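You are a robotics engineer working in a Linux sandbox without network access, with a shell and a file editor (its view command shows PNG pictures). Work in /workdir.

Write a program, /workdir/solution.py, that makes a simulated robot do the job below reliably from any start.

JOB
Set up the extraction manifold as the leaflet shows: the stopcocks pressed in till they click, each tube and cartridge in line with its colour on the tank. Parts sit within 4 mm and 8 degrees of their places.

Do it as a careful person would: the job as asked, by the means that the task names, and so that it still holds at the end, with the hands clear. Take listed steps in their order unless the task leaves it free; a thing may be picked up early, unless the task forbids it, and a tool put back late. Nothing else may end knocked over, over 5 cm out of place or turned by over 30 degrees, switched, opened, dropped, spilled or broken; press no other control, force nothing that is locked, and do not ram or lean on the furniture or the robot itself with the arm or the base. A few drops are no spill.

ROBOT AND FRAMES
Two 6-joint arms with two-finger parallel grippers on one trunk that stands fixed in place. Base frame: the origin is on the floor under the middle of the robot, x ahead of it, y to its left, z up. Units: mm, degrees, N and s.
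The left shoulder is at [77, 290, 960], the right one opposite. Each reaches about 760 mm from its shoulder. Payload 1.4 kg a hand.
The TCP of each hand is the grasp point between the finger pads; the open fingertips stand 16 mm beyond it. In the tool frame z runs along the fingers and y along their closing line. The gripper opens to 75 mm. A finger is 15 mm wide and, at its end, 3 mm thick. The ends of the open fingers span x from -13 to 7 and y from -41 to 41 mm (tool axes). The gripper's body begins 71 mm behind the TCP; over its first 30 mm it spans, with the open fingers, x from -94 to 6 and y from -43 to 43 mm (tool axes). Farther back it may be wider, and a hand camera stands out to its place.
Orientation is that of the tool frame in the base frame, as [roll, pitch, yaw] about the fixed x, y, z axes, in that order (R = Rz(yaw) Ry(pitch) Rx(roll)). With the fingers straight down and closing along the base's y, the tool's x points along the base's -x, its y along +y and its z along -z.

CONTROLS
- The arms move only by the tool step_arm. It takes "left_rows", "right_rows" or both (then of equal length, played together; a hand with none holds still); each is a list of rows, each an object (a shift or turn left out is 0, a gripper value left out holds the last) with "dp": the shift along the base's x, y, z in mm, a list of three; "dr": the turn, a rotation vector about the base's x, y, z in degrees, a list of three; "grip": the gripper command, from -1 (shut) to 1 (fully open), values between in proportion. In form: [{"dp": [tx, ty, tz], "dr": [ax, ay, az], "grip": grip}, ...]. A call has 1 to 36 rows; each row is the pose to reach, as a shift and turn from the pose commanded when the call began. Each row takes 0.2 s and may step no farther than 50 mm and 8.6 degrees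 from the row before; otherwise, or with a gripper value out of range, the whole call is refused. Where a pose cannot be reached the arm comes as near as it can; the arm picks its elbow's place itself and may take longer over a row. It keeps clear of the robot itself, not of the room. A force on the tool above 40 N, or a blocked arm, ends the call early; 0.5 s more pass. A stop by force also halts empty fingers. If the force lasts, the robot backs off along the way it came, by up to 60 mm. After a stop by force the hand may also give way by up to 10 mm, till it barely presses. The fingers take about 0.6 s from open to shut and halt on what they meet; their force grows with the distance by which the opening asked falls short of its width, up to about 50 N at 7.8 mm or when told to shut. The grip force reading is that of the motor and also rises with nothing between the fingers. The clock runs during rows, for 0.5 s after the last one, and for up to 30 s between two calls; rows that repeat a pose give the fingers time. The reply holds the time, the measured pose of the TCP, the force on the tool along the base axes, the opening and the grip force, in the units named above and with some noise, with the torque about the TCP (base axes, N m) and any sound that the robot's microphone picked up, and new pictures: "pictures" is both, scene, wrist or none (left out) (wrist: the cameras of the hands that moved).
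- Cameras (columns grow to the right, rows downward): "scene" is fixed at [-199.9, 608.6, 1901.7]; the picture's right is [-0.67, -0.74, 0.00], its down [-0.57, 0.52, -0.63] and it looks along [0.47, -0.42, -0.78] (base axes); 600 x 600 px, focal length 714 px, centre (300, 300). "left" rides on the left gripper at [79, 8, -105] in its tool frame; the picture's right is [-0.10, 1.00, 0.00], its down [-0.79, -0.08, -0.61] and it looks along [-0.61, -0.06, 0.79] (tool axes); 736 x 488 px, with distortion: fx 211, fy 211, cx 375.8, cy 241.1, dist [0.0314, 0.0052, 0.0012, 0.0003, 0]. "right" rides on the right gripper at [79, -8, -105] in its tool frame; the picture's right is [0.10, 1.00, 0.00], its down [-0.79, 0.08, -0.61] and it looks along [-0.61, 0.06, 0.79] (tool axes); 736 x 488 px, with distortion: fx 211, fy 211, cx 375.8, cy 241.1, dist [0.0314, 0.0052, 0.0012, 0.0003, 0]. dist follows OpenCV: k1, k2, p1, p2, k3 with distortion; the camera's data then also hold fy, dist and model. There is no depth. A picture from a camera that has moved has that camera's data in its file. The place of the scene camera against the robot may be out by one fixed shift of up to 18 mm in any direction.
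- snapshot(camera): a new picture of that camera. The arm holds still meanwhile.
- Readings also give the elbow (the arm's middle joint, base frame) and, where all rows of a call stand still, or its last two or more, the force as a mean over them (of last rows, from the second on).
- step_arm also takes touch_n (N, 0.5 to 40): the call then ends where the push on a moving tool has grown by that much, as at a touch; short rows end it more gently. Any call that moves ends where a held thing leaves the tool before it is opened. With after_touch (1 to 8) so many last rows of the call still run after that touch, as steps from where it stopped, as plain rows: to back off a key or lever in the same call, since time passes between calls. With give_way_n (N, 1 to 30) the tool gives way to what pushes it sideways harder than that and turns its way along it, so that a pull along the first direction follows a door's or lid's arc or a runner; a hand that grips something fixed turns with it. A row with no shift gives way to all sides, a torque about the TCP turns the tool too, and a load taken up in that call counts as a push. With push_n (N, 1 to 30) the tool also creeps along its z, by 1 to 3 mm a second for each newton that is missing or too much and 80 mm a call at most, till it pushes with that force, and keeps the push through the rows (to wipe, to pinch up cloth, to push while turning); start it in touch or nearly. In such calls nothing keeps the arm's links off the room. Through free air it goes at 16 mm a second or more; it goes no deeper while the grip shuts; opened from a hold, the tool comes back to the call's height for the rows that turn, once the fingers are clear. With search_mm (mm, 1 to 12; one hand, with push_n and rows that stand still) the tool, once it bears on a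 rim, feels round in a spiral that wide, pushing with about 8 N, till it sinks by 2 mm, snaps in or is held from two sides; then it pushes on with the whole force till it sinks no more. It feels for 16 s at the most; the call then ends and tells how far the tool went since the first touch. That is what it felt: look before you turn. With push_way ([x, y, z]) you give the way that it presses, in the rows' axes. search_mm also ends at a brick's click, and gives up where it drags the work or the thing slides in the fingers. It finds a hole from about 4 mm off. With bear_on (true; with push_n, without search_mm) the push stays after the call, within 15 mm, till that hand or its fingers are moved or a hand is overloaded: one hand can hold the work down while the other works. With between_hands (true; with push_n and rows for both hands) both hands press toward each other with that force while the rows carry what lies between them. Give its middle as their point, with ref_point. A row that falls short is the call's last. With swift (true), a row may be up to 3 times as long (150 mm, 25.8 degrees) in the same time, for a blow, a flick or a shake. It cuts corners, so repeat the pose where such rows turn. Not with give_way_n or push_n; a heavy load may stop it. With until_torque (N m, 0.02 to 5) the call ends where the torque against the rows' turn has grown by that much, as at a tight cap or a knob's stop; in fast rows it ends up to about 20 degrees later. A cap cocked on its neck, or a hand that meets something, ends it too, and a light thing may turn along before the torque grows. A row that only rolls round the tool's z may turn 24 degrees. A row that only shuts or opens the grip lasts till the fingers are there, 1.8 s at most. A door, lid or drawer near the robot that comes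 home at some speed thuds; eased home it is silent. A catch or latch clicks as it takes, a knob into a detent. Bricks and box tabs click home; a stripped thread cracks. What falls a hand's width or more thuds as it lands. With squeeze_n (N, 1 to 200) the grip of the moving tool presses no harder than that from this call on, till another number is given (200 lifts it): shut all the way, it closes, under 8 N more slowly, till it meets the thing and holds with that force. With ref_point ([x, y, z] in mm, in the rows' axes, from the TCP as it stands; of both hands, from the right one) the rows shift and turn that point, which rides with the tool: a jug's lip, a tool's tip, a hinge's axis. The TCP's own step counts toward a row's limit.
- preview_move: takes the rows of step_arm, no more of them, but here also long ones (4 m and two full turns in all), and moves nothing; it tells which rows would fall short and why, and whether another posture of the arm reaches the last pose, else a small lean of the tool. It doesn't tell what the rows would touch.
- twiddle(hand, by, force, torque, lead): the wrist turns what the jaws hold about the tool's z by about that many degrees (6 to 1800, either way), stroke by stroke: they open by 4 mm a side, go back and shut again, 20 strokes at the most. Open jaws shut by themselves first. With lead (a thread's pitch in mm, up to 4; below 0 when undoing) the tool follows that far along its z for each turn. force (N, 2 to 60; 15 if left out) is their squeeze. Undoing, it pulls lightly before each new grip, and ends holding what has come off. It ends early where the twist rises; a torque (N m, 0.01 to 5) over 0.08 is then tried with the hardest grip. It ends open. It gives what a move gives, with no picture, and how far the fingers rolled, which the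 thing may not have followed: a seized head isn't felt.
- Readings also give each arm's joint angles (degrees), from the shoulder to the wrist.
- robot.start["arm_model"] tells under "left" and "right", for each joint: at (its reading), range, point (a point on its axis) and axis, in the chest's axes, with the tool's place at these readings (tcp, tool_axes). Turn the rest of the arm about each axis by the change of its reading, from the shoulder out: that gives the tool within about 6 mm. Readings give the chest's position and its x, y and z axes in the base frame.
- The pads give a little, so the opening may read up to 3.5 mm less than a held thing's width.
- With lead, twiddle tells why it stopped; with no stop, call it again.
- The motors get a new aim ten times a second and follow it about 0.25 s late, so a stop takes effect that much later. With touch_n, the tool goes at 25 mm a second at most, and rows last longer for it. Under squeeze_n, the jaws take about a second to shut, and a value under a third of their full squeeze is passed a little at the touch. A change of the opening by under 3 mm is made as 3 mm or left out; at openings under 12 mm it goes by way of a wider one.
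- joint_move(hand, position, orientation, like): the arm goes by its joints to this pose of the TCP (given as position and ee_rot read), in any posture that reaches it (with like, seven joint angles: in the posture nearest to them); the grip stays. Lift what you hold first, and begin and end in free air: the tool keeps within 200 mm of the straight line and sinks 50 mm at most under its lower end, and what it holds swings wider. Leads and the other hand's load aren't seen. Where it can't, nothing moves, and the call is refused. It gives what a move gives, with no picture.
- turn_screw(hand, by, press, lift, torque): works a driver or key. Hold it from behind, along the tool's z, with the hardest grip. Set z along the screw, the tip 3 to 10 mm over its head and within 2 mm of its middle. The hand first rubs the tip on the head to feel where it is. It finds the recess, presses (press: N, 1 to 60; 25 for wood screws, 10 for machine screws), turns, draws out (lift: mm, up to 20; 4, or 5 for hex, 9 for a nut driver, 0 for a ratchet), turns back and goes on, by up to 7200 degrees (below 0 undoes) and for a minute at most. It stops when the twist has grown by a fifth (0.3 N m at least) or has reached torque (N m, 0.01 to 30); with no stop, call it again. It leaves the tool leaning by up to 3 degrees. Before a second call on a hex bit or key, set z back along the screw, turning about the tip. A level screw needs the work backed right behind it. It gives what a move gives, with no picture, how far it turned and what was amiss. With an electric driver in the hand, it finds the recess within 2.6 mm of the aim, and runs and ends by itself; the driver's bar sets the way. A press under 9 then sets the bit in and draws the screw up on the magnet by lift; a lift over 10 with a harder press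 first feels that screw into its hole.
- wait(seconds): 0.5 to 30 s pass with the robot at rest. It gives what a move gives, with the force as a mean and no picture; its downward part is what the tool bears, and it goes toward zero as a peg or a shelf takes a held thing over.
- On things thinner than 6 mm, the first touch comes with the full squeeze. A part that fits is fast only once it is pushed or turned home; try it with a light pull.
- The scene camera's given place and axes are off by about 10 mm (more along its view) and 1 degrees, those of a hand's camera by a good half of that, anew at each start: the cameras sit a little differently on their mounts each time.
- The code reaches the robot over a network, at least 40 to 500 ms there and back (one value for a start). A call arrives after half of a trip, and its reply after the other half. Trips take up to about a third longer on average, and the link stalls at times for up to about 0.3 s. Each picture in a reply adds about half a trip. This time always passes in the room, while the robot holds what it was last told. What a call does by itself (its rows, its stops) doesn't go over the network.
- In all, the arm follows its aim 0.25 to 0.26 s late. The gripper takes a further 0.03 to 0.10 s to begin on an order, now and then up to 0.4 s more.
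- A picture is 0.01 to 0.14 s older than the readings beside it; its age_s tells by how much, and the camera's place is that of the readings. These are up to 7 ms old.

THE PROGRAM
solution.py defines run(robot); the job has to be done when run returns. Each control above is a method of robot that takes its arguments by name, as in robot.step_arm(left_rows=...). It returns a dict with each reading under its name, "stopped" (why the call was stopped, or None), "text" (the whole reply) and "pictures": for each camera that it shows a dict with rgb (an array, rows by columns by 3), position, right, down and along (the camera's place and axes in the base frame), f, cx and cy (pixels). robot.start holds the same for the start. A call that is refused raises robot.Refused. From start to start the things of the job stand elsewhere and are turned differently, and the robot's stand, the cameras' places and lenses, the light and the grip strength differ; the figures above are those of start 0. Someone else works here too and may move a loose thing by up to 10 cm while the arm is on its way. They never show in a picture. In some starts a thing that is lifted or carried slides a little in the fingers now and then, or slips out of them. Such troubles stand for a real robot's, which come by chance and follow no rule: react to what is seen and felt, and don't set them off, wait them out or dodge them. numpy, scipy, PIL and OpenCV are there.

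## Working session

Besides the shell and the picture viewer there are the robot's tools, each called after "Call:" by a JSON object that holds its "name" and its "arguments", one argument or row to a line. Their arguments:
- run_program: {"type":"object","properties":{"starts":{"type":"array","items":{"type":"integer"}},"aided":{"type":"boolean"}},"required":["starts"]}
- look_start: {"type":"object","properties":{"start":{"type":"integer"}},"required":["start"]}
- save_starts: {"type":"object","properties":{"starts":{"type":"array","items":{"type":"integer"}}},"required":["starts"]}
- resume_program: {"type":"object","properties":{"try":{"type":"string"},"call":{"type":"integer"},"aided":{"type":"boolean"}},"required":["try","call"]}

Start 0 reads:
time_s: 0.0
left_position: [304.1, 136.6, 1003.5]
left_ee_rot: [-179.6, -0.1, 179.8]
left_force: [-0.5, -0.4, 0.5]
left_wrist_torque: [0.04, 0.0, -0.05]
left_width: 75.0
left_finger_force: 0.1
left_joint angles: [29.4, 13.1, 0.0, 84.6, 82.2, 89.6, 29.2]
left_elbow: [129.9, 260.8, 1217.0]
right_position: [268.3, -454.3, 1002.1]
right_ee_rot: [-179.6, -0.2, 179.8]
right_force: [0.7, 0.4, -0.5]
right_wrist_torque: [0.0, 0.01, -0.01]
right_width: 75.0
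right_finger_force: 0.1
right_joint angles: [-31.2, 5.3, 0.0, 94.1, 80.6, 90.4, -31.1]
right_elbow: [97.9, -323.2, 1223.0]
chest position: [-0.1, 0.1, 960.1]
chest axes: [[1.0, 0.0, 0.0], [0.0, 1.0, 0.0], [0.0, 0.0, 1.0]]
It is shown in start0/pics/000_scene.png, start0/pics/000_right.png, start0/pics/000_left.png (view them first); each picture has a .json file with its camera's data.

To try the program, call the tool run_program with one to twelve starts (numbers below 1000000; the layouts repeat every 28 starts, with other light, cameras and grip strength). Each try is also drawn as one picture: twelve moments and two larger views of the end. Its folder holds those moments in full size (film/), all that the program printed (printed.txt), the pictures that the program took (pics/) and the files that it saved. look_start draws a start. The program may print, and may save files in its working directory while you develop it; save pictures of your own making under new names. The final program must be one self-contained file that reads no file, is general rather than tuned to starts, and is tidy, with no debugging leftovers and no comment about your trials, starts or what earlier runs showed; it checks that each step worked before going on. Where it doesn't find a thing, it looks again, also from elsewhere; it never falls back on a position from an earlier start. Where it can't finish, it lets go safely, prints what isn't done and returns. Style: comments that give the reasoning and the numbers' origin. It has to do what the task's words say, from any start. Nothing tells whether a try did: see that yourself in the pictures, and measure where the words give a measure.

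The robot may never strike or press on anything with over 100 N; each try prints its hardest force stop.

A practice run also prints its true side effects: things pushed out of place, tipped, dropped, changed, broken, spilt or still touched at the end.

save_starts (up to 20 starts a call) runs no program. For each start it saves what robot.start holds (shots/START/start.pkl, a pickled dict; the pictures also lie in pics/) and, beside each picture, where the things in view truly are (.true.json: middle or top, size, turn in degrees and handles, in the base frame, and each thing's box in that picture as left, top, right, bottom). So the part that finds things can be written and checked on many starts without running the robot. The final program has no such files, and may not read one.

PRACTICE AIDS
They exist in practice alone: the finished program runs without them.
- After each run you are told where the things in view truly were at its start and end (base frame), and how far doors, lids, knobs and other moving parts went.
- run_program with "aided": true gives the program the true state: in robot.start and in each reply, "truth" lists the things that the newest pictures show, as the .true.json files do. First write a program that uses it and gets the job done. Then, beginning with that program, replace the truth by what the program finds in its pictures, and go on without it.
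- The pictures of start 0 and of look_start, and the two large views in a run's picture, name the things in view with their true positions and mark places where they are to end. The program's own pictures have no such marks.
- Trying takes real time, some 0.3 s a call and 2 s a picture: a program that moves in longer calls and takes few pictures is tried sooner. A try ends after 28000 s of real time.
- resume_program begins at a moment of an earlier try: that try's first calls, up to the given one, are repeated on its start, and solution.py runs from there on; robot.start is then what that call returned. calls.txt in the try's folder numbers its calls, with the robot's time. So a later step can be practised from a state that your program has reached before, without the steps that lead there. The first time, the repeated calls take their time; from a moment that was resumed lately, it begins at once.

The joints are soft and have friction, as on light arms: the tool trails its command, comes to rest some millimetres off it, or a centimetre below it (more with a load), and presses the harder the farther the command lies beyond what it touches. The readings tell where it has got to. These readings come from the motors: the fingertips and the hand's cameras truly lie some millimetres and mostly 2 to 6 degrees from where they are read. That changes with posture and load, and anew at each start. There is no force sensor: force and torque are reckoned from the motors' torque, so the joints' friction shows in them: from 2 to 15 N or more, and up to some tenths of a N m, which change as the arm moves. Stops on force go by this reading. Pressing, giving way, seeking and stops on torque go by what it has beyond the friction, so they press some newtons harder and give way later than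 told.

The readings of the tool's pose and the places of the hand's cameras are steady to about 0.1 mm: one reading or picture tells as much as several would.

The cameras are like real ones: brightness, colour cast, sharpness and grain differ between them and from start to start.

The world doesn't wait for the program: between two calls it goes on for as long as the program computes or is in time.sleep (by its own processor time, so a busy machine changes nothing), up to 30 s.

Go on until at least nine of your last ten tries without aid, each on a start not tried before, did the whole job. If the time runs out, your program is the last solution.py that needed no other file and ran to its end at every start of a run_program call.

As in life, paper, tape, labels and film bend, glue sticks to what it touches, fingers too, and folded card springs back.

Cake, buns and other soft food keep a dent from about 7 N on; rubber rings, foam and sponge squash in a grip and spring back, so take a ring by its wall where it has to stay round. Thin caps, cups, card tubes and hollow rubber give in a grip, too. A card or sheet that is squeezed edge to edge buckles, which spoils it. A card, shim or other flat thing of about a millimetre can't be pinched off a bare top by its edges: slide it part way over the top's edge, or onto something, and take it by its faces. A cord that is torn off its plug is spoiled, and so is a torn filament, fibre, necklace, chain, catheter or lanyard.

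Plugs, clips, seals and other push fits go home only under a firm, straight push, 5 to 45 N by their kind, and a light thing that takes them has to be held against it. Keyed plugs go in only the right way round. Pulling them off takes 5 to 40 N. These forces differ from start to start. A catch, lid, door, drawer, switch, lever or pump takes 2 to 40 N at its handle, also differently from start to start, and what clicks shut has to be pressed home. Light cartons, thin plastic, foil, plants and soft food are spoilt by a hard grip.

```bash
cd /workdir; ls -laR . | head -50; cat start0/pics/*.json; nproc; free -g; python3 -c "import sys, numpy, scipy, cv2; print(sys.version, numpy.__version__, scipy.__version__, cv2.__version__)"; pip list 2>/dev/null
```

```text
.:
total 16
drwxr-xr-x  4 agent agent 4096 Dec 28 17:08 .
drwxr-xr-x 22 root  root  4096 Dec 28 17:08 ..
drwxr-xr-x  2 agent agent 4096 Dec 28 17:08 pics
drwxr-xr-x  3 agent agent 4096 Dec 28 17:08 start0

./pics:
total 8
drwxr-xr-x 2 agent agent 4096 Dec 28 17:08 .
drwxr-xr-x 4 agent agent 4096 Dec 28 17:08 ..

./start0:
total 12
drwxr-xr-x 3 agent agent 4096 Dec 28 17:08 .
drwxr-xr-x 4 agent agent 4096 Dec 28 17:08 ..
drwxr-xr-x 2 agent agent 4096 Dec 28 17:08 pics

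./start0/pics:
total 1604
drwxr-xr-x 2 agent agent   4096 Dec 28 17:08 .
drwxr-xr-x 3 agent agent   4096 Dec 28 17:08 ..
-rw-r--r-- 1 agent agent    275 Jan  1  1970 000_left.json
-rw-r--r-- 1 agent agent 541642 Jan  1  1970 000_left.png
-rw-r--r-- 1 agent agent    273 Jan  1  1970 000_right.json
-rw-r--r-- 1 agent agent 486664 Jan  1  1970 000_right.png
-rw-r--r-- 1 agent agent    197 Jan  1  1970 000_scene.json
-rw-r--r-- 1 agent agent 589529 Jan  1  1970 000_scene.png
{"position": [224.2, 144.5, 1108.6], "right": [0.1017, 0.9948, -0.0075], "down": [0.7871, -0.0758, 0.6123], "along": [0.6084, -0.0682, -0.7906], "f": 211.0, "cx": 375.8, "cy": 241.1, "fy": 211.0, "dist": [0.0314, 0.0052, 0.0012, 0.0003, 0], "model": "radial", "age_s": 0.106}{"position": [190.7, -461.1, 1106.9], "right": [-0.0952, 0.9955, -0.0074], "down": [0.7892, 0.08, 0.6089], "along": [0.6066, 0.0521, -0.7932], "f": 211.0, "cx": 375.8, "cy": 241.1, "fy": 211.0, "dist": [0.0314, 0.0052, 0.0012, 0.0003, 0], "model": "radial", "age_s": 0.074}{"position": [-199.9, 608.6, 1901.7], "right": [-0.6711, -0.7414, 0.0], "down": [-0.5747, 0.5202, -0.6318], "along": [0.4684, -0.424, -0.7751], "f": 714.4, "cx": 300.0, "cy": 300.0, "age_s": 0.082}2
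               total        used        free      shared  buff/cache   available
Mem:               3           0           3           0           0           3
Swap:              0           0           0
3.13.15 (main, Aug  5 2026, 12:25:43) [GCC 15.3.0] 2.3.5 1.16.1 4.12.0
```

View /workdir/start0/pics/000_scene.png

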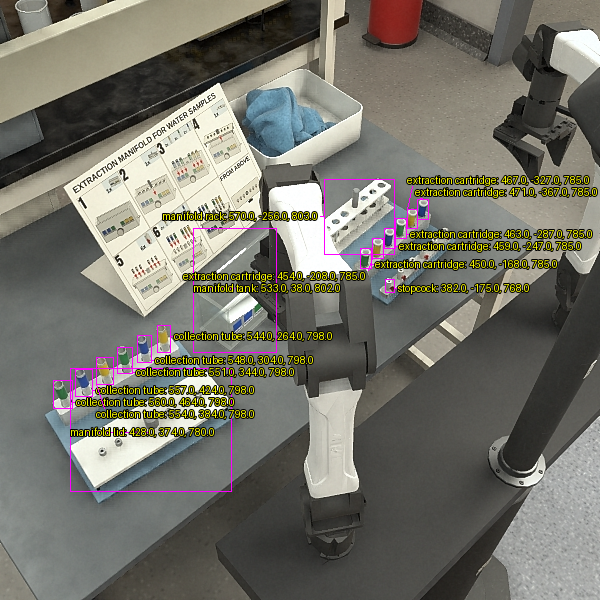

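View /workdir/start0/pics/000_right.png

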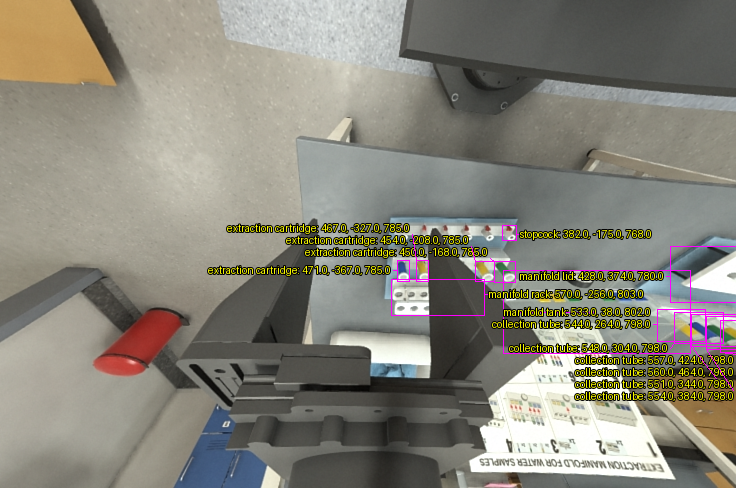

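View /workdir/start0/pics/000_left.png

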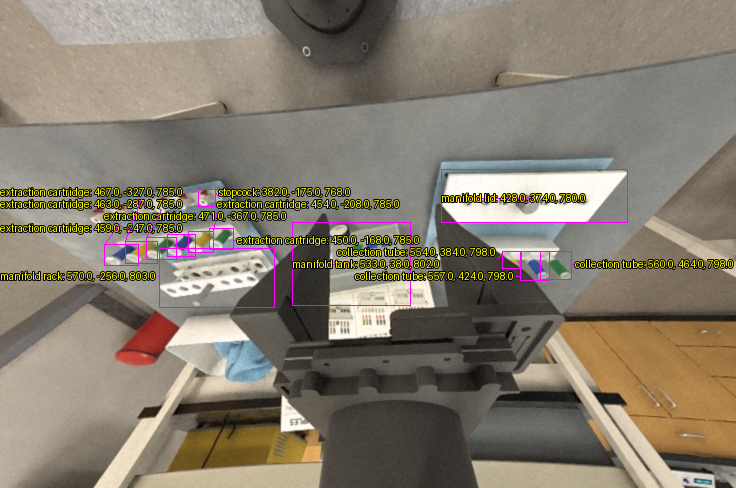

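Call:
{"name": "save_starts", "arguments": {
  "starts": [0,1,2,3,4,5,6,7,8,9,10,11,12,13]
}}

```text
shots/0: start.pkl, pics/000_scene.true.json, pics/000_right.true.json, pics/000_left.true.json
shots/1: start.pkl, pics/000_scene.true.json, pics/000_right.true.json, pics/000_left.true.json
shots/2: start.pkl, pics/000_scene.true.json, pics/000_right.true.json, pics/000_left.true.json
shots/3: start.pkl, pics/000_scene.true.json, pics/000_right.true.json, pics/000_left.true.json
shots/4: start.pkl, pics/000_scene.true.json, pics/000_right.true.json, pics/000_left.true.json
shots/5: start.pkl, pics/000_scene.true.json, pics/000_right.true.json, pics/000_left.true.json
shots/6: start.pkl, pics/000_scene.true.json, pics/000_right.true.json, pics/000_left.true.json
shots/7: start.pkl, pics/000_scene.true.json, pics/000_right.true.json, pics/000_left.true.json
shots/8: start.pkl, pics/000_scene.true.json, pics/000_right.true.json, pics/000_left.true.json
shots/9: start.pkl, pics/000_scene.true.json, pics/000_right.true.json, pics/000_left.true.json
shots/10: start.pkl, pics/000_scene.true.json, pics/000_right.true.json, pics/000_left.true.json
shots/11: start.pkl, pics/000_scene.true.json, pics/000_right.true.json, pics/000_left.true.json
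shots/12: start.pkl, pics/000_scene.true.json, pics/000_right.true.json, pics/000_left.true.json
shots/13: start.pkl, pics/000_scene.true.json, pics/000_right.true.json, pics/000_left.true.json
```

```bash
cd /workdir; ls -R shots/0; python3 -c "
import pickle, json
s=pickle.load(open('shots/0/start.pkl','rb'))
for k,v in s.items():
    if k=='pictures':
        for c,p in v.items(): print(c,{a:(b if a!='rgb' else b.shape) for a,b in p.items()})
    else: print(k, v)
"; cat shots/0/pics/000_scene.true.json
```

```text
shots/0:
pics
start.pkl

shots/0/pics:
000_left.json
000_left.png
000_left.true.json
000_right.json
000_right.png
000_right.true.json
000_scene.json
000_scene.png
000_scene.true.json
stopped None
text time_s: 0.0
left_position: [304.1, 136.6, 1003.5]
left_ee_rot: [-179.6, -0.1, 179.8]
left_force: [-0.5, -0.4, 0.5]
left_wrist_torque: [0.04, 0.0, -0.05]
left_width: 75.0
left_finger_force: 0.1
left_joint angles: [29.4, 13.1, 0.0, 84.6, 82.2, 89.6, 29.2]
left_elbow: [129.9, 260.8, 1217.0]
right_position: [268.3, -454.3, 1002.1]
right_ee_rot: [-179.6, -0.2, 179.8]
right_force: [0.7, 0.4, -0.5]
right_wrist_torque: [0.0, 0.01, -0.01]
right_width: 75.0
right_finger_force: 0.1
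right_joint angles: [-31.2, 5.3, 0.0, 94.1, 80.6, 90.4, -31.1]
right_elbow: [97.9, -323.2, 1223.0]
chest position: [-0.1, 0.1, 960.1]
chest axes: [[1.0, 0.0, 0.0], [0.0, 1.0, 0.0], [0.0, 0.0, 1.0]]
time_s 0.0
left_position [304.1, 136.6, 1003.5]
left_ee_rot [-179.6, -0.1, 179.8]
left_force [-0.5, -0.4, 0.5]
left_wrist_torque [0.04, 0.0, -0.05]
left_width 75.0
left_finger_force 0.1
left_joint angles [29.4, 13.1, 0.0, 84.6, 82.2, 89.6, 29.2]
left_elbow [129.9, 260.8, 1217.0]
right_position [268.3, -454.3, 1002.1]
right_ee_rot [-179.6, -0.2, 179.8]
right_force [0.7, 0.4, -0.5]
right_wrist_torque [0.0, 0.01, -0.01]
right_width 75.0
right_finger_force 0.1
right_joint angles [-31.2, 5.3, 0.0, 94.1, 80.6, 90.4, -31.1]
right_elbow [97.9, -323.2, 1223.0]
chest position [-0.1, 0.1, 960.1]
chest axes [[1.0, 0.0, 0.0], [0.0, 1.0, 0.0], [0.0, 0.0, 1.0]]
scene {'position': array([-199.9,  608.6, 1901.7]), 'right': array([-0.6711, -0.7414,  0.    ]), 'down': array([-0.5747,  0.5202, -0.6318]), 'along': array([ 0.4684, -0.424 , -0.7751]), 'f': 714.4, 'cx': 300.0, 'cy': 300.0, 'age_s': 0.082, 'rgb': (600, 600, 3)}
right {'position': array([ 190.7, -461.1, 1106.9]), 'right': array([-0.0952,  0.9955, -0.0074]), 'down': array([0.7892, 0.08  , 0.6089]), 'along': array([ 0.6066,  0.0521, -0.7932]), 'f': 211.0, 'cx': 375.8, 'cy': 241.1, 'fy': 211.0, 'dist': array([0.0314, 0.0052, 0.0012, 0.0003, 0.    ]), 'model': 'radial', 'age_s': 0.074, 'rgb': (488, 736, 3)}
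left {'position': array([ 224.2,  144.5, 1108.6]), 'right': array([ 0.1017,  0.9948, -0.0075]), 'down': array([ 0.7871, -0.0758,  0.6123]), 'along': array([ 0.6084, -0.0682, -0.7906]), 'f': 211.0, 'cx': 375.8, 'cy': 241.1, 'fy': 211.0, 'dist': array([0.0314, 0.0052, 0.0012, 0.0003, 0.    ]), 'model': 'radial', 'age_s': 0.106, 'rgb': (488, 736, 3)}
arm_model {'left': {'at': [29.42, 13.14, 0.0, 84.56, 82.17, 89.64, 29.17], 'range': [[-148.0, 173.0], [-88.0, 118.0], [0.0, 0.0], [2.0, 175.0], [-88.0, 88.0], [2.0, 178.0], [-118.0, 118.0]], 'point': [[60.0, 300.0, -40.9], [77.4, 290.2, 0.0], [77.4, 290.2, 0.0], [129.7, 260.7, 257.1], [348.2, 137.5, 283.8], [382.7, 118.0, 209.9], [348.3, 137.2, 174.5]], 'axis': [[0.0, 0.0, -1.0], [0.4912, 0.871, 0.0], [0.0, 0.0, 0.0], [0.4912, 0.871, 0.0], [0.4912, 0.871, 0.0], [0.871, -0.4912, 0.0024], [0.001, 0.0067, 1.0]], 'slides': [False, False, False, False, False, False, False], 'tcp': [304.2, 136.5, 43.5], 'tool_axes': [[-1.0, 0.0044, 0.001], [0.0044, 1.0, -0.0067], [-0.001, -0.0067, -1.0]]}, 'right': {'at': [-31.2, 5.26, 0.0, 94.11, 80.59, 90.44, -31.05], 'range': [[-148.0, 173.0], [-88.0, 118.0], [0.0, 0.0], [2.0, 175.0], [-88.0, 88.0], [2.0, 178.0], [-118.0, 118.0]], 'point': [[60.0, -300.0, -40.9], [77.1, -310.3, 0.0], [77.1, -310.3, 0.0], [97.8, -322.9, 262.9], [312.9, -453.2, 282.2], [346.8, -473.7, 208.2], [312.8, -453.5, 172.9]], 'axis': [[0.0, 0.0, 1.0], [0.5181, 0.8553, 0.0], [0.0, 0.0, 0.0], [0.5181, 0.8553, 0.0], [0.5181, 0.8553, 0.0], [-0.8553, 0.5181, -0.0006], [-0.0034, -0.0068, -1.0]], 'slides': [False, False, False, False, False, False, False], 'tcp': [268.4, -454.2, 42.0], 'tool_axes': [[-1.0, 0.0027, 0.0034], [0.0027, 1.0, -0.0068], [-0.0034, -0.0068, -1.0]]}}
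{"time_s": 0.0, "things": [{"name": "manifold tank", "centre": [533.0, 38.0, 802.0], "size": [260.0, 110.0, 125.0], "yaw": -81.0, "tilt": 0, "foot_top_z": [740.0, 865.0], "box": [193, 228, 276, 352]}, {"name": "manifold rack", "centre": [570.0, -256.0, 803.0], "size": [219.0, 65.0, 110.0], "yaw": -84.0, "tilt": 0, "foot_top_z": [748.0, 858.0], "box": [324, 179, 394, 254]}, {"name": "manifold lid", "centre": [428.0, 374.0, 780.0], "size": [268.0, 92.0, 64.0], "yaw": -95.0, "tilt": 0, "foot_top_z": [748.0, 812.0], "box": [70, 368, 231, 491]}, {"name": "collection tube", "centre": [548.0, 304.0, 798.0], "size": [16.0, 16.0, 100.0], "yaw": -95.0, "tilt": 0, "foot_top_z": [748.0, 848.0], "box": [137, 335, 151, 362]}, {"name": "collection tube", "centre": [557.0, 424.0, 798.0], "size": [16.0, 16.0, 100.0], "yaw": -95.0, "tilt": 0, "foot_top_z": [748.0, 848.0], "box": [75, 369, 92, 396]}, {"name": "collection tube", "centre": [560.0, 464.0, 798.0], "size": [16.0, 16.0, 100.0], "yaw": -95.0, "tilt": 0, "foot_top_z": [748.0, 848.0], "box": [53, 380, 72, 408]}, {"name": "collection tube", "centre": [551.0, 344.0, 798.0], "size": [16.0, 16.0, 100.0], "yaw": -95.0, "tilt": 0, "foot_top_z": [748.0, 848.0], "box": [117, 347, 132, 373]}, {"name": "collection tube", "centre": [544.0, 264.0, 798.0], "size": [16.0, 16.0, 100.0], "yaw": -95.0, "tilt": 0, "foot_top_z": [748.0, 848.0], "box": [157, 325, 170, 352]}, {"name": "collection tube", "centre": [554.0, 384.0, 798.0], "size": [16.0, 16.0, 100.0], "yaw": -95.0, "tilt": 0, "foot_top_z": [748.0, 848.0], "box": [96, 357, 113, 384]}, {"name": "extraction cartridge", "centre": [459.0, -247.0, 785.0], "size": [20.0, 20.0, 75.0], "yaw": -84.0, "tilt": 0, "foot_top_z": [748.0, 823.0], "box": [384, 228, 395, 248]}, {"name": "extraction cartridge",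 "centre": [471.0, -367.0, 785.0], "size": [20.0, 20.0, 75.0], "yaw": -84.0, "tilt": 0, "foot_top_z": [748.0, 823.0], "box": [417, 199, 428, 219]}, {"name": "extraction cartridge", "centre": [463.0, -287.0, 785.0], "size": [20.0, 20.0, 75.0], "yaw": -84.0, "tilt": 0, "foot_top_z": [748.0, 823.0], "box": [395, 218, 406, 238]}, {"name": "extraction cartridge", "centre": [450.0, -168.0, 785.0], "size": [20.0, 20.0, 75.0], "yaw": -84.0, "tilt": 0, "foot_top_z": [748.0, 823.0], "box": [360, 248, 371, 268]}, {"name": "extraction cartridge", "centre": [454.0, -208.0, 785.0], "size": [20.0, 20.0, 75.0], "yaw": -84.0, "tilt": 0, "foot_top_z": [748.0, 823.0], "box": [372, 238, 383, 258]}, {"name": "extraction cartridge", "centre": [467.0, -327.0, 785.0], "size": [20.0, 20.0, 75.0], "yaw": -84.0, "tilt": 0, "foot_top_z": [748.0, 823.0], "box": [407, 209, 417, 228]}, {"name": "stopcock", "centre": [382.0, -175.0, 768.0], "size": [12.0, 20.0, 32.0], "yaw": -84.0, "tilt": 0, "foot_top_z": [752.0, 784.0], "box": [385, 279, 394, 292]}]}
```

Call:
{"name": "save_starts", "arguments": {
  "starts": [14,15,16,17,18,19,20,21,22,23,24,25,26,27]
}}

```text
shots/14: start.pkl, pics/000_scene.true.json, pics/000_right.true.json, pics/000_left.true.json
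shots/15: start.pkl, pics/000_scene.true.json, pics/000_right.true.json, pics/000_left.true.json
shots/16: start.pkl, pics/000_scene.true.json, pics/000_right.true.json, pics/000_left.true.json
shots/17: start.pkl, pics/000_scene.true.json, pics/000_right.true.json, pics/000_left.true.json
shots/18: start.pkl, pics/000_scene.true.json, pics/000_right.true.json, pics/000_left.true.json
shots/19: start.pkl, pics/000_scene.true.json, pics/000_right.true.json, pics/000_left.true.json
shots/20: start.pkl, pics/000_scene.true.json, pics/000_right.true.json, pics/000_left.true.json
shots/21: start.pkl, pics/000_scene.true.json, pics/000_right.true.json, pics/000_left.true.json
shots/22: start.pkl, pics/000_scene.true.json, pics/000_right.true.json, pics/000_left.true.json
shots/23: start.pkl, pics/000_scene.true.json, pics/000_right.true.json, pics/000_left.true.json
shots/24: start.pkl, pics/000_scene.true.json, pics/000_right.true.json, pics/000_left.true.json
shots/25: start.pkl, pics/000_scene.true.json, pics/000_right.true.json, pics/000_left.true.json
shots/26: start.pkl, pics/000_scene.true.json, pics/000_right.true.json, pics/000_left.true.json
shots/27: start.pkl, pics/000_scene.true.json, pics/000_right.true.json, pics/000_left.true.json
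```

```bash
cd /workdir; mkdir -p tmp; python3 -c "
from PIL import Image, ImageDraw
for k in range(3):
    W=Image.new('RGB',(1800,1800))
    for i in range(9):
        n=k*9+i
        im=Image.open(f'shots/{n}/pics/000_scene.png').convert('RGB')
        ImageDraw.Draw(im).text((5,5),str(n),fill=(255,0,0),font_size=30)
        W.paste(im,(i%3*600,i//3*600))
    W.save(f'tmp/m{k}.png')
im=Image.open('shots/0/pics/000_scene.png').crop((50,70,290,330)).resize((1440,1560),Image.LANCZOS); im.save('tmp/leaf.png')
"
python3 -c "
import json,pickle
for n in range(28):
    s=pickle.load(open(f'shots/{n}/start.pkl','rb'))
    th={}
    for c in ['scene','left','right']:
        for t in json.load(open(f'shots/{n}/pics/000_{c}.true.json'))['things']:
            th[(t['name'],tuple(t['centre']))]=t
    print(n,s['left_position'],s['right_position'],s['pictures']['scene']['position'],s['chest position'])
    by={}
    for (nm,c),t in sorted(th.items()): by.setdefault(nm,[]).append(t)
    for nm,l in by.items():
        print('   ',nm,len(l),l[0]['size'],[(*map(int,t['centre']),int(t['yaw'])) for t in l[:6]])
"
```

```text
0 [304.1, 136.6, 1003.5] [268.3, -454.3, 1002.1] [-199.9  608.6 1901.7] [-0.1, 0.1, 960.1]
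    collection tube 6 [16.0, 16.0, 100.0] [(544, 264, 798, -95), (548, 304, 798, -95), (551, 344, 798, -95), (554, 384, 798, -95), (557, 424, 798, -95), (560, 464, 798, -95)]
    extraction cartridge 6 [20.0, 20.0, 75.0] [(450, -168, 785, -84), (454, -208, 785, -84), (459, -247, 785, -84), (463, -287, 785, -84), (467, -327, 785, -84), (471, -367, 785, -84)]
    manifold lid 1 [268.0, 92.0, 64.0] [(428, 374, 780, -95)]
    manifold rack 1 [219.0, 65.0, 110.0] [(570, -256, 803, -84)]
    manifold tank 1 [260.0, 110.0, 125.0] [(533, 38, 802, -81)]
    stopcock 1 [12.0, 20.0, 32.0] [(382, -175, 768, -84)]
1 [252.8, 467.1, 1001.8] [308.6, -128.0, 1003.5] [ 269.7 -736.1 1891.9] [-0.2, 0.1, 959.8]
    collection tube 6 [16.0, 16.0, 100.0] [(527, 454, 798, -83), (532, 414, 798, -83), (537, 374, 798, -83), (542, 335, 798, -83), (547, 295, 798, -83), (552, 255, 798, -83)]
    extraction cartridge 6 [20.0, 20.0, 75.0] [(442, -166, 785, -88), (443, -206, 785, -88), (444, -246, 785, -88), (445, -286, 785, -88), (446, -326, 785, -88), (447, -366, 785, -88)]
    manifold lid 1 [268.0, 92.0, 64.0] [(416, 339, 780, -83)]
    manifold rack 1 [219.0, 65.0, 110.0] [(554, -263, 803, -88)]
    manifold tank 1 [260.0, 110.0, 125.0] [(529, 29, 802, -89)]
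    stopcock 1 [12.0, 20.0, 32.0] [(373, -168, 768, -88)]
2 [310.3, 121.6, 1003.5] [270.9, -447.2, 1028.4] [ 433.5 -780.5 1399. ] [0.0, -0.0, 960.0]
    collection tube 6 [16.0, 16.0, 100.0] [(557, 263, 798, -91), (557, 303, 798, -91), (558, 343, 798, -91), (558, 383, 798, -91), (559, 423, 798, -91), (559, 463, 798, -91)]
    extraction cartridge 6 [20.0, 20.0, 75.0] [(435, -364, 785, -94), (437, -324, 785, -94), (440, -284, 785, -94), (443, -244, 785, -94), (446, -204, 785, -94), (448, -164, 785, -94)]
    manifold lid 1 [268.0, 92.0, 64.0] [(433, 365, 780, -91)]
    manifold rack 1 [219.0, 65.0, 110.0] [(551, -272, 803, -94)]
    manifold tank 1 [260.0, 110.0, 125.0] [(549, 67, 802, -92)]
    stopcock 1 [12.0, 20.0, 32.0] [(380, -159, 768, -94)]
3 [307.0, 130.5, 1003.7] [271.1, -444.7, 1001.3] [ 214.   164.7 1840.9] [-0.0, 0.1, 959.8]
    collection tube 6 [16.0, 16.0, 100.0] [(533, 427, 798, -89), (533, 467, 798, -89), (534, 387, 798, -89), (535, 307, 798, -89), (535, 347, 798, -89), (536, 267, 798, -89)]
    extraction cartridge 6 [20.0, 20.0, 75.0] [(439, -345, 785, -91), (440, -305, 785, -91), (440, -265, 785, -91), (440, -225, 785, -91), (441, -185, 785, -91), (441, -145, 785, -91)]
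    manifold lid 1 [268.0, 92.0, 64.0] [(409, 365, 780, -89)]
    manifold rack 1 [219.0, 65.0, 110.0] [(550, -246, 803, -91)]
    manifold tank 1 [260.0, 110.0, 125.0] [(535, 50, 802, -96)]
    stopcock 1 [12.0, 20.0, 32.0] [(372, -144, 768, -91)]
4 [267.1, 450.8, 1003.0] [253.8, -472.3, 1001.6] [ 308.6  686.3 1568.9] [-0.1, 0.0, 960.0]
    collection tube 6 [16.0, 16.0, 100.0] [(581, 219, 798, -96), (585, 259, 798, -96), (589, 299, 798, -96), (593, 338, 798, -96), (598, 378, 798, -96), (602, 418, 798, -96)]
    extraction cartridge 6 [20.0, 20.0, 75.0] [(493, -221, 785, -82), (498, -261, 785, -82), (504, -300, 785, -82), (509, -340, 785, -82), (515, -380, 785, -82), (520, -419, 785, -82)]
    manifold lid 1 [268.0, 92.0, 64.0] [(467, 332, 780, -96)]
    manifold rack 1 [219.0, 65.0, 110.0] [(615, -305, 803, -82)]
    manifold tank 1 [260.0, 110.0, 125.0] [(505, 6, 802, -81)]
    stopcock 1 [12.0, 20.0, 32.0] [(424, -231, 768, -82)]
5 [251.7, 474.6, 1002.8] [268.8, -449.7, 1002.4] [ 340.7  743.3 1560.2] [0.1, 0.2, 960.1]
    collection tube 6 [16.0, 16.0, 100.0] [(530, 269, 798, -99), (536, 309, 798, -99), (542, 348, 798, -99), (548, 388, 798, -99), (554, 427, 798, -99), (560, 467, 798, -99)]
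    extraction cartridge 6 [20.0, 20.0, 75.0] [(447, -359, 785, -95), (451, -319, 785, -95), (455, -279, 785, -95), (458, -239, 785, -95), (462, -199, 785, -95), (466, -159, 785, -95)]
    manifold lid 1 [268.0, 92.0, 64.0] [(421, 387, 780, -99)]
    manifold rack 1 [219.0, 65.0, 110.0] [(566, -269, 803, -95)]
    manifold tank 1 [260.0, 110.0, 125.0] [(513, 28, 802, -77)]
    stopcock 1 [12.0, 20.0, 32.0] [(397, -153, 768, -95)]
6 [292.3, 160.4, 1003.5] [305.3, -135.3, 1003.8] [ 453.1  920.7 1105.2] [-0.1, 0.0, 960.0]
    collection tube 6 [16.0, 16.0, 100.0] [(536, 457, 798, -88), (537, 417, 798, -88), (538, 377, 798, -88), (539, 337, 798, -88), (540, 297, 798, -88), (542, 257, 798, -88)]
    extraction cartridge 6 [20.0, 20.0, 75.0] [(462, -379, 785, -91), (463, -339, 785, -91), (464, -299, 785, -91), (465, -259, 785, -91), (466, -219, 785, -91), (467, -179, 785, -91)]
    manifold lid 1 [268.0, 92.0, 64.0] [(414, 354, 780, -88)]
    manifold rack 1 [219.0, 65.0, 110.0] [(574, -281, 803, -91)]
    manifold tank 1 [260.0, 110.0, 125.0] [(557, 50, 802, -94)]
    stopcock 1 [12.0, 20.0, 32.0] [(398, -177, 768, -91)]
7 [306.8, 132.6, 1003.2] [266.6, -451.5, 1002.3] [ 123.6  853.  1217.8] [-0.0, -0.2, 960.1]
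    collection tube 6 [16.0, 16.0, 100.0] [(529, 304, 798, -90), (529, 344, 798, -90), (529, 384, 798, -90), (529, 424, 798, -90), (529, 464, 798, -90), (530, 264, 798, -90)]
    extraction cartridge 6 [20.0, 20.0, 75.0] [(450, -382, 785, -91), (451, -342, 785, -91), (452, -302, 785, -91), (453, -262, 785, -91), (454, -222, 785, -91), (455, -182, 785, -91)]
    manifold lid 1 [268.0, 92.0, 64.0] [(404, 364, 780, -90)]
    manifold rack 1 [219.0, 65.0, 110.0] [(562, -284, 803, -91)]
    manifold tank 1 [260.0, 110.0, 125.0] [(541, 49, 802, -84)]
    stopcock 1 [12.0, 20.0, 32.0] [(386, -180, 768, -91)]
8 [250.8, 475.7, 1002.4] [270.2, -447.3, 1002.0] [-676.3 -825.7 1875. ] [0.2, 0.1, 960.1]
    collection tube 6 [16.0, 16.0, 100.0] [(505, 261, 798, -101), (513, 300, 798, -101), (521, 339, 798, -101), (529, 378, 798, -101), (537, 418, 798, -101), (545, 457, 798, -101)]
    extraction cartridge 6 [20.0, 20.0, 75.0] [(428, -360, 785, -100), (435, -321, 785, -100), (442, -282, 785, -100), (449, -242, 785, -100), (456, -203, 785, -100), (463, -163, 785, -100)]
    manifold lid 1 [268.0, 92.0, 64.0] [(402, 383, 780, -101)]
    manifold rack 1 [219.0, 65.0, 110.0] [(554, -281, 803, -100)]
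    manifold tank 1 [260.0, 110.0, 125.0] [(535, 53, 802, -84)]
    stopcock 1 [12.0, 20.0, 32.0] [(395, -151, 768, -100)]
9 [254.2, 471.8, 1002.5] [267.1, -451.2, 1001.4] [ 318.9  784.2 1458.5] [0.0, 0.0, 960.1]
    collection tube 6 [16.0, 16.0, 100.0] [(547, 466, 798, -88), (548, 426, 798, -88), (550, 386, 798, -88), (551, 346, 798, -88), (553, 306, 798, -88), (554, 266, 798, -88)]
    extraction cartridge 6 [20.0, 20.0, 75.0] [(426, -175, 785, -88), (427, -215, 785, -88), (429, -255, 785, -88), (430, -295, 785, -88), (432, -335, 785, -88), (433, -375, 785, -88)]
    manifold lid 1 [268.0, 92.0, 64.0] [(425, 361, 780, -88)]
    manifold rack 1 [219.0, 65.0, 110.0] [(539, -271, 803, -88)]
    manifold tank 1 [260.0, 110.0, 125.0] [(535, 48, 802, -109)]
    stopcock 1 [12.0, 20.0, 32.0] [(357, -178, 768, -88)]
10 [255.5, 467.4, 1003.3] [266.6, -457.7, 1002.6] [ 365.5 -609.1 1653.1] [-0.1, -0.0, 960.2]
    collection tube 6 [16.0, 16.0, 100.0] [(581, 255, 798, -94), (584, 295, 798, -94), (587, 335, 798, -94), (590, 375, 798, -94), (593, 415, 798, -94), (596, 455, 798, -94)]
    extraction cartridge 6 [20.0, 20.0, 75.0] [(498, -180, 785, -84), (502, -219, 785, -84), (506, -259, 785, -84), (510, -299, 785, -84), (514, -339, 785, -84), (518, -379, 785, -84)]
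    manifold lid 1 [268.0, 92.0, 64.0] [(464, 364, 780, -94)]
    manifold rack 1 [219.0, 65.0, 110.0] [(618, -268, 803, -84)]
    manifold tank 1 [260.0, 110.0, 125.0] [(528, 43, 802, -86)]
    stopcock 1 [12.0, 20.0, 32.0] [(430, -187, 768, -84)]
11 [306.4, 133.3, 1003.7] [270.6, -446.5, 1002.3] [ 292.1  284.7 1830.8] [-0.2, 0.1, 960.1]
    collection tube 6 [16.0, 16.0, 100.0] [(524, 263, 798, -92), (526, 303, 798, -92), (527, 343, 798, -92), (529, 383, 798, -92), (531, 423, 798, -92), (532, 463, 798, -92)]
    extraction cartridge 6 [20.0, 20.0, 75.0] [(449, -155, 785, -84), (453, -194, 785, -84), (457, -234, 785, -84), (461, -274, 785, -84), (465, -314, 785, -84), (469, -354, 785, -84)]
    manifold lid 1 [268.0, 92.0, 64.0] [(403, 368, 780, -92)]
    manifold rack 1 [219.0, 65.0, 110.0] [(568, -244, 803, -84)]
    manifold tank 1 [260.0, 110.0, 125.0] [(514, 59, 802, -97)]
    stopcock 1 [12.0, 20.0, 32.0] [(381, -161, 768, -84)]
12 [289.2, 166.6, 1003.4] [270.7, -445.4, 1001.6] [ 460.8 -732.2 1469. ] [-0.1, 0.2, 960.2]
    collection tube 6 [16.0, 16.0, 100.0] [(534, 471, 798, -90), (535, 271, 798, -90), (535, 311, 798, -90), (535, 351, 798, -90), (535, 391, 798, -90), (535, 431, 798, -90)]
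    extraction cartridge 6 [20.0, 20.0, 75.0] [(427, -365, 785, -93), (429, -325, 785, -93), (431, -285, 785, -93), (434, -245, 785, -93), (436, -205, 785, -93), (438, -166, 785, -93)]
    manifold lid 1 [268.0, 92.0, 64.0] [(410, 370, 780, -90)]
    manifold rack 1 [219.0, 65.0, 110.0] [(542, -272, 803, -93)]
    manifold tank 1 [260.0, 110.0, 125.0] [(548, 64, 802, -90)]
    stopcock 1 [12.0, 20.0, 32.0] [(369, -162, 768, -93)]
13 [304.2, 140.3, 1003.3] [264.8, -453.7, 1002.4] [ -19.2  -20.6 2151.1] [0.1, -0.1, 959.9]
    collection tube 6 [16.0, 16.0, 100.0] [(542, 264, 798, -91), (543, 304, 798, -91), (544, 344, 798, -91), (544, 384, 798, -91), (545, 424, 798, -91), (546, 464, 798, -91)]
    extraction cartridge 6 [20.0, 20.0, 75.0] [(430, -184, 785, -78), (438, -223, 785, -78), (446, -262, 785, -78), (454, -301, 785, -78), (463, -340, 785, -78), (471, -380, 785, -78)]
    manifold lid 1 [268.0, 92.0, 64.0] [(419, 366, 780, -91)]
    manifold rack 1 [219.0, 65.0, 110.0] [(558, -259, 803, -78)]
    manifold tank 1 [260.0, 110.0, 125.0] [(510, 45, 802, -81)]
    stopcock 1 [12.0, 20.0, 32.0] [(362, -198, 768, -78)]
14 [249.3, 475.1, 1002.7] [270.2, -446.7, 1000.8] [ 163.9  521.4 1701.7] [-0.1, -0.2, 960.0]
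    collection tube 6 [16.0, 16.0, 100.0] [(586, 268, 798, -95), (590, 307, 798, -95), (593, 347, 798, -95), (597, 387, 798, -95), (601, 427, 798, -95), (604, 467, 798, -95)]
    extraction cartridge 6 [20.0, 20.0, 75.0] [(478, -148, 785, -86), (481, -188, 785, -86), (484, -228, 785, -86), (486, -268, 785, -86), (489, -308, 785, -86), (492, -348, 785, -86)]
    manifold lid 1 [268.0, 92.0, 64.0] [(471, 378, 780, -95)]
    manifold rack 1 [219.0, 65.0, 110.0] [(595, -240, 803, -86)]
    manifold tank 1 [260.0, 110.0, 125.0] [(522, 55, 802, -108)]
    stopcock 1 [12.0, 20.0, 32.0] [(409, -153, 768, -86)]
15 [294.2, 161.0, 1003.0] [267.5, -456.9, 1002.5] [ 238.5  240.1 1843. ] [-0.1, -0.0, 960.0]
    collection tube 6 [16.0, 16.0, 100.0] [(517, 263, 798, -96), (521, 302, 798, -96), (525, 342, 798, -96), (529, 382, 798, -96), (533, 422, 798, -96), (537, 462, 798, -96)]
    extraction cartridge 6 [20.0, 20.0, 75.0] [(444, -170, 785, -82), (449, -210, 785, -82), (454, -250, 785, -82), (460, -289, 785, -82), (465, -329, 785, -82), (470, -369, 785, -82)]
    manifold lid 1 [268.0, 92.0, 64.0] [(403, 375, 780, -96)]
    manifold rack 1 [219.0, 65.0, 110.0] [(566, -255, 803, -82)]
    manifold tank 1 [260.0, 110.0, 125.0] [(551, 28, 802, -92)]
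    stopcock 1 [12.0, 20.0, 32.0] [(376, -179, 768, -82)]
16 [252.1, 467.8, 1002.1] [266.8, -452.3, 1002.0] [ 163.1  492.7 1696.3] [0.1, 0.0, 960.0]
    collection tube 6 [16.0, 16.0, 100.0] [(534, 466, 798, -86), (537, 426, 798, -86), (539, 386, 798, -86), (542, 347, 798, -86), (545, 307, 798, -86), (548, 267, 798, -86)]
    extraction cartridge 6 [20.0, 20.0, 75.0] [(438, -181, 785, -84), (442, -221, 785, -84), (447, -261, 785, -84), (451, -300, 785, -84), (456, -340, 785, -84), (460, -380, 785, -84)]
    manifold lid 1 [268.0, 92.0, 64.0] [(416, 358, 780, -86)]
    manifold rack 1 [219.0, 65.0, 110.0] [(558, -268, 803, -84)]
    manifold tank 1 [260.0, 110.0, 125.0] [(541, 50, 802, -71)]
    stopcock 1 [12.0, 20.0, 32.0] [(370, -189, 768, -84)]
17 [251.6, 473.8, 1002.9] [270.3, -450.7, 1002.9] [  -7.   709.6 1934. ] [-0.0, -0.2, 960.0]
    collection tube 6 [16.0, 16.0, 100.0] [(581, 267, 798, -90), (581, 307, 798, -90), (582, 347, 798, -90), (582, 387, 798, -90), (582, 427, 798, -90), (583, 467, 798, -90)]
    extraction cartridge 6 [20.0, 20.0, 75.0] [(474, -373, 785, -97), (478, -334, 785, -97), (483, -294, 785, -97), (488, -254, 785, -97), (493, -214, 785, -97), (497, -175, 785, -97)]
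    manifold lid 1 [268.0, 92.0, 64.0] [(457, 368, 780, -90)]
    manifold rack 1 [219.0, 65.0, 110.0] [(595, -287, 803, -97)]
    manifold tank 1 [260.0, 110.0, 125.0] [(537, 59, 802, -96)]
    stopcock 1 [12.0, 20.0, 32.0] [(429, -167, 768, -97)]
18 [304.4, 136.4, 1003.6] [306.8, -131.7, 1003.6] [ 302.7 -655.6 1465.4] [0.1, 0.2, 959.9]
    collection tube 6 [16.0, 16.0, 100.0] [(524, 269, 798, -93), (526, 309, 798, -93), (528, 349, 798, -93), (530, 389, 798, -93), (532, 429, 798, -93), (534, 469, 798, -93)]
    extraction cartridge 6 [20.0, 20.0, 75.0] [(440, -364, 785, -91), (441, -324, 785, -91), (441, -284, 785, -91), (442, -244, 785, -91), (442, -204, 785, -91), (443, -164, 785, -91)]
    manifold lid 1 [268.0, 92.0, 64.0] [(404, 375, 780, -93)]
    manifold rack 1 [219.0, 65.0, 110.0] [(551, -266, 803, -91)]
    manifold tank 1 [260.0, 110.0, 125.0] [(551, 31, 802, -93)]
    stopcock 1 [12.0, 20.0, 32.0] [(374, -164, 768, -91)]
19 [308.1, 126.3, 1003.7] [266.7, -451.7, 1001.2] [ 123.5 1226.8 1217.3] [-0.1, 0.1, 960.1]
    collection tube 6 [16.0, 16.0, 100.0] [(532, 467, 798, -85), (536, 428, 798, -85), (540, 388, 798, -85), (544, 348, 798, -85), (547, 308, 798, -85), (551, 268, 798, -85)]
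    extraction cartridge 6 [20.0, 20.0, 75.0] [(444, -174, 785, -88), (445, -214, 785, -88), (446, -254, 785, -88), (448, -294, 785, -88), (449, -334, 785, -88), (450, -374, 785, -88)]
    manifold lid 1 [268.0, 92.0, 64.0] [(417, 356, 780, -85)]
    manifold rack 1 [219.0, 65.0, 110.0] [(557, -271, 803, -88)]
    manifold tank 1 [260.0, 110.0, 125.0] [(506, 39, 802, -93)]
    stopcock 1 [12.0, 20.0, 32.0] [(375, -176, 768, -88)]
20 [304.9, 138.8, 1003.3] [268.3, -449.0, 1001.3] [ 260.3  258.9 1823.5] [0.1, 0.1, 960.0]
    collection tube 6 [16.0, 16.0, 100.0] [(534, 467, 798, -86), (537, 427, 798, -86), (539, 387, 798, -86), (542, 347, 798, -86), (545, 308, 798, -86), (547, 268, 798, -86)]
    extraction cartridge 6 [20.0, 20.0, 75.0] [(428, -368, 785, -97), (432, -328, 785, -97), (437, -289, 785, -97), (441, -249, 785, -97), (446, -209, 785, -97), (451, -170, 785, -97)]
    manifold lid 1 [268.0, 92.0, 64.0] [(416, 359, 780, -86)]
    manifold rack 1 [219.0, 65.0, 110.0] [(548, -282, 803, -97)]
    manifold tank 1 [260.0, 110.0, 125.0] [(551, 49, 802, -114)]
    stopcock 1 [12.0, 20.0, 32.0] [(382, -162, 768, -97)]
21 [266.4, 455.7, 1001.6] [256.0, -470.0, 1002.7] [ 132.   864.1 1819.7] [-0.1, 0.1, 960.0]
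    collection tube 6 [16.0, 16.0, 100.0] [(586, 217, 798, -90), (586, 257, 798, -90), (586, 297, 798, -90), (586, 337, 798, -90), (586, 377, 798, -90), (586, 417, 798, -90)]
    extraction cartridge 6 [20.0, 20.0, 75.0] [(493, -412, 785, -90), (494, -372, 785, -90), (494, -332, 785, -90), (494, -292, 785, -90), (494, -252, 785, -90), (494, -212, 785, -90)]
    manifold lid 1 [268.0, 92.0, 64.0] [(461, 317, 780, -90)]
    manifold rack 1 [219.0, 65.0, 110.0] [(604, -312, 803, -90)]
    manifold tank 1 [260.0, 110.0, 125.0] [(507, 6, 802, -78)]
    stopcock 1 [12.0, 20.0, 32.0] [(425, -212, 768, -90)]
22 [252.2, 477.9, 1033.2] [271.9, -445.4, 1000.7] [ 283.2  192.2 1860.5] [-0.1, -0.1, 960.1]
    collection tube 6 [16.0, 16.0, 100.0] [(579, 267, 798, -94), (582, 307, 798, -94), (585, 347, 798, -94), (588, 387, 798, -94), (590, 427, 798, -94), (593, 467, 798, -94)]
    extraction cartridge 6 [20.0, 20.0, 75.0] [(510, -145, 785, -89), (511, -185, 785, -89), (512, -225, 785, -89), (513, -265, 785, -89), (514, -345, 785, -89), (514, -305, 785, -89)]
    manifold lid 1 [268.0, 92.0, 64.0] [(461, 376, 780, -94)]
    manifold rack 1 [219.0, 65.0, 110.0] [(622, -242, 803, -89)]
    manifold tank 1 [260.0, 110.0, 125.0] [(516, 57, 802, -90)]
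    stopcock 1 [12.0, 20.0, 32.0] [(441, -146, 768, -89)]
23 [256.0, 469.9, 1002.6] [264.6, -452.6, 1001.4] [-346.1 -653.6 1683.6] [-0.1, -0.2, 959.9]
    collection tube 6 [16.0, 16.0, 100.0] [(575, 261, 798, -97), (580, 300, 798, -97), (584, 340, 798, -97), (589, 380, 798, -97), (594, 420, 798, -97), (599, 459, 798, -97)]
    extraction cartridge 6 [20.0, 20.0, 75.0] [(486, -176, 785, -89), (487, -216, 785, -89), (488, -256, 785, -89), (489, -296, 785, -89), (490, -336, 785, -89), (491, -376, 785, -89)]
    manifold lid 1 [268.0, 92.0, 64.0] [(463, 375, 780, -97)]
    manifold rack 1 [219.0, 65.0, 110.0] [(598, -273, 803, -89)]
    manifold tank 1 [260.0, 110.0, 125.0] [(518, 36, 802, -77)]
    stopcock 1 [12.0, 20.0, 32.0] [(417, -178, 768, -89)]
24 [250.5, 469.4, 1002.9] [267.7, -450.7, 1000.6] [  227.6 -1014.3  1680.9] [-0.1, 0.0, 960.1]
    collection tube 6 [16.0, 16.0, 100.0] [(577, 459, 798, -88), (579, 419, 798, -88), (580, 379, 798, -88), (581, 339, 798, -88), (583, 299, 798, -88), (584, 259, 798, -88)]
    extraction cartridge 6 [20.0, 20.0, 75.0] [(493, -167, 785, -89), (494, -247, 785, -89), (494, -207, 785, -89), (495, -367, 785, -89), (495, -327, 785, -89), (495, -287, 785, -89)]
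    manifold lid 1 [268.0, 92.0, 64.0] [(456, 355, 780, -88)]
    manifold rack 1 [219.0, 65.0, 110.0] [(604, -266, 803, -89)]
    manifold tank 1 [260.0, 110.0, 125.0] [(503, 53, 802, -97)]
    stopcock 1 [12.0, 20.0, 32.0] [(424, -168, 768, -89)]
25 [249.4, 476.2, 1002.7] [270.2, -446.8, 1000.6] [ 369.1 -536.5 1688.2] [0.1, 0.1, 959.9]
    collection tube 6 [16.0, 16.0, 100.0] [(565, 255, 798, -102), (574, 295, 798, -102), (582, 334, 798, -102), (590, 373, 798, -102), (598, 412, 798, -102), (606, 451, 798, -102)]
    extraction cartridge 6 [20.0, 20.0, 75.0] [(489, -350, 785, -97), (494, -311, 785, -97), (498, -271, 785, -97), (503, -231, 785, -97), (507, -191, 785, -97), (512, -152, 785, -97)]
    manifold lid 1 [268.0, 92.0, 64.0] [(463, 379, 780, -102)]
    manifold rack 1 [219.0, 65.0, 110.0] [(610, -264, 803, -97)]
    manifold tank 1 [260.0, 110.0, 125.0] [(516, 60, 802, -87)]
    stopcock 1 [12.0, 20.0, 32.0] [(443, -144, 768, -97)]
26 [254.5, 471.0, 1003.8] [267.6, -454.4, 1001.5] [ 414.4  841.7 1409.8] [-0.2, 0.1, 960.1]
    collection tube 6 [16.0, 16.0, 100.0] [(573, 464, 798, -88), (575, 424, 798, -88), (577, 384, 798, -88), (578, 344, 798, -88), (580, 304, 798, -88), (582, 264, 798, -88)]
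    extraction cartridge 6 [20.0, 20.0, 75.0] [(479, -375, 785, -94), (481, -335, 785, -94), (484, -295, 785, -94), (487, -255, 785, -94), (490, -215, 785, -94), (493, -175, 785, -94)]
    manifold lid 1 [268.0, 92.0, 64.0] [(453, 359, 780, -88)]
    manifold rack 1 [219.0, 65.0, 110.0] [(596, -283, 803, -94)]
    manifold tank 1 [260.0, 110.0, 125.0] [(531, 39, 802, -87)]
    stopcock 1 [12.0, 20.0, 32.0] [(424, -170, 768, -94)]
27 [301.8, 141.1, 1003.5] [271.6, -446.7, 1002.3] [ 219.4  923.7 1100.3] [0.1, -0.0, 960.0]
    collection tube 6 [16.0, 16.0, 100.0] [(511, 259, 798, -99), (517, 299, 798, -99), (523, 339, 798, -99), (530, 378, 798, -99), (536, 418, 798, -99), (542, 457, 798, -99)]
    extraction cartridge 6 [20.0, 20.0, 75.0] [(427, -350, 785, -92), (428, -310, 785, -92), (429, -270, 785, -92), (430, -230, 785, -92), (431, -190, 785, -92), (433, -150, 785, -92)]
    manifold lid 1 [268.0, 92.0, 64.0] [(403, 377, 780, -99)]
    manifold rack 1 [219.0, 65.0, 110.0] [(540, -253, 803, -92)]
    manifold tank 1 [260.0, 110.0, 125.0] [(547, 53, 802, -85)]
    stopcock 1 [12.0, 20.0, 32.0] [(364, -148, 768, -92)]
```

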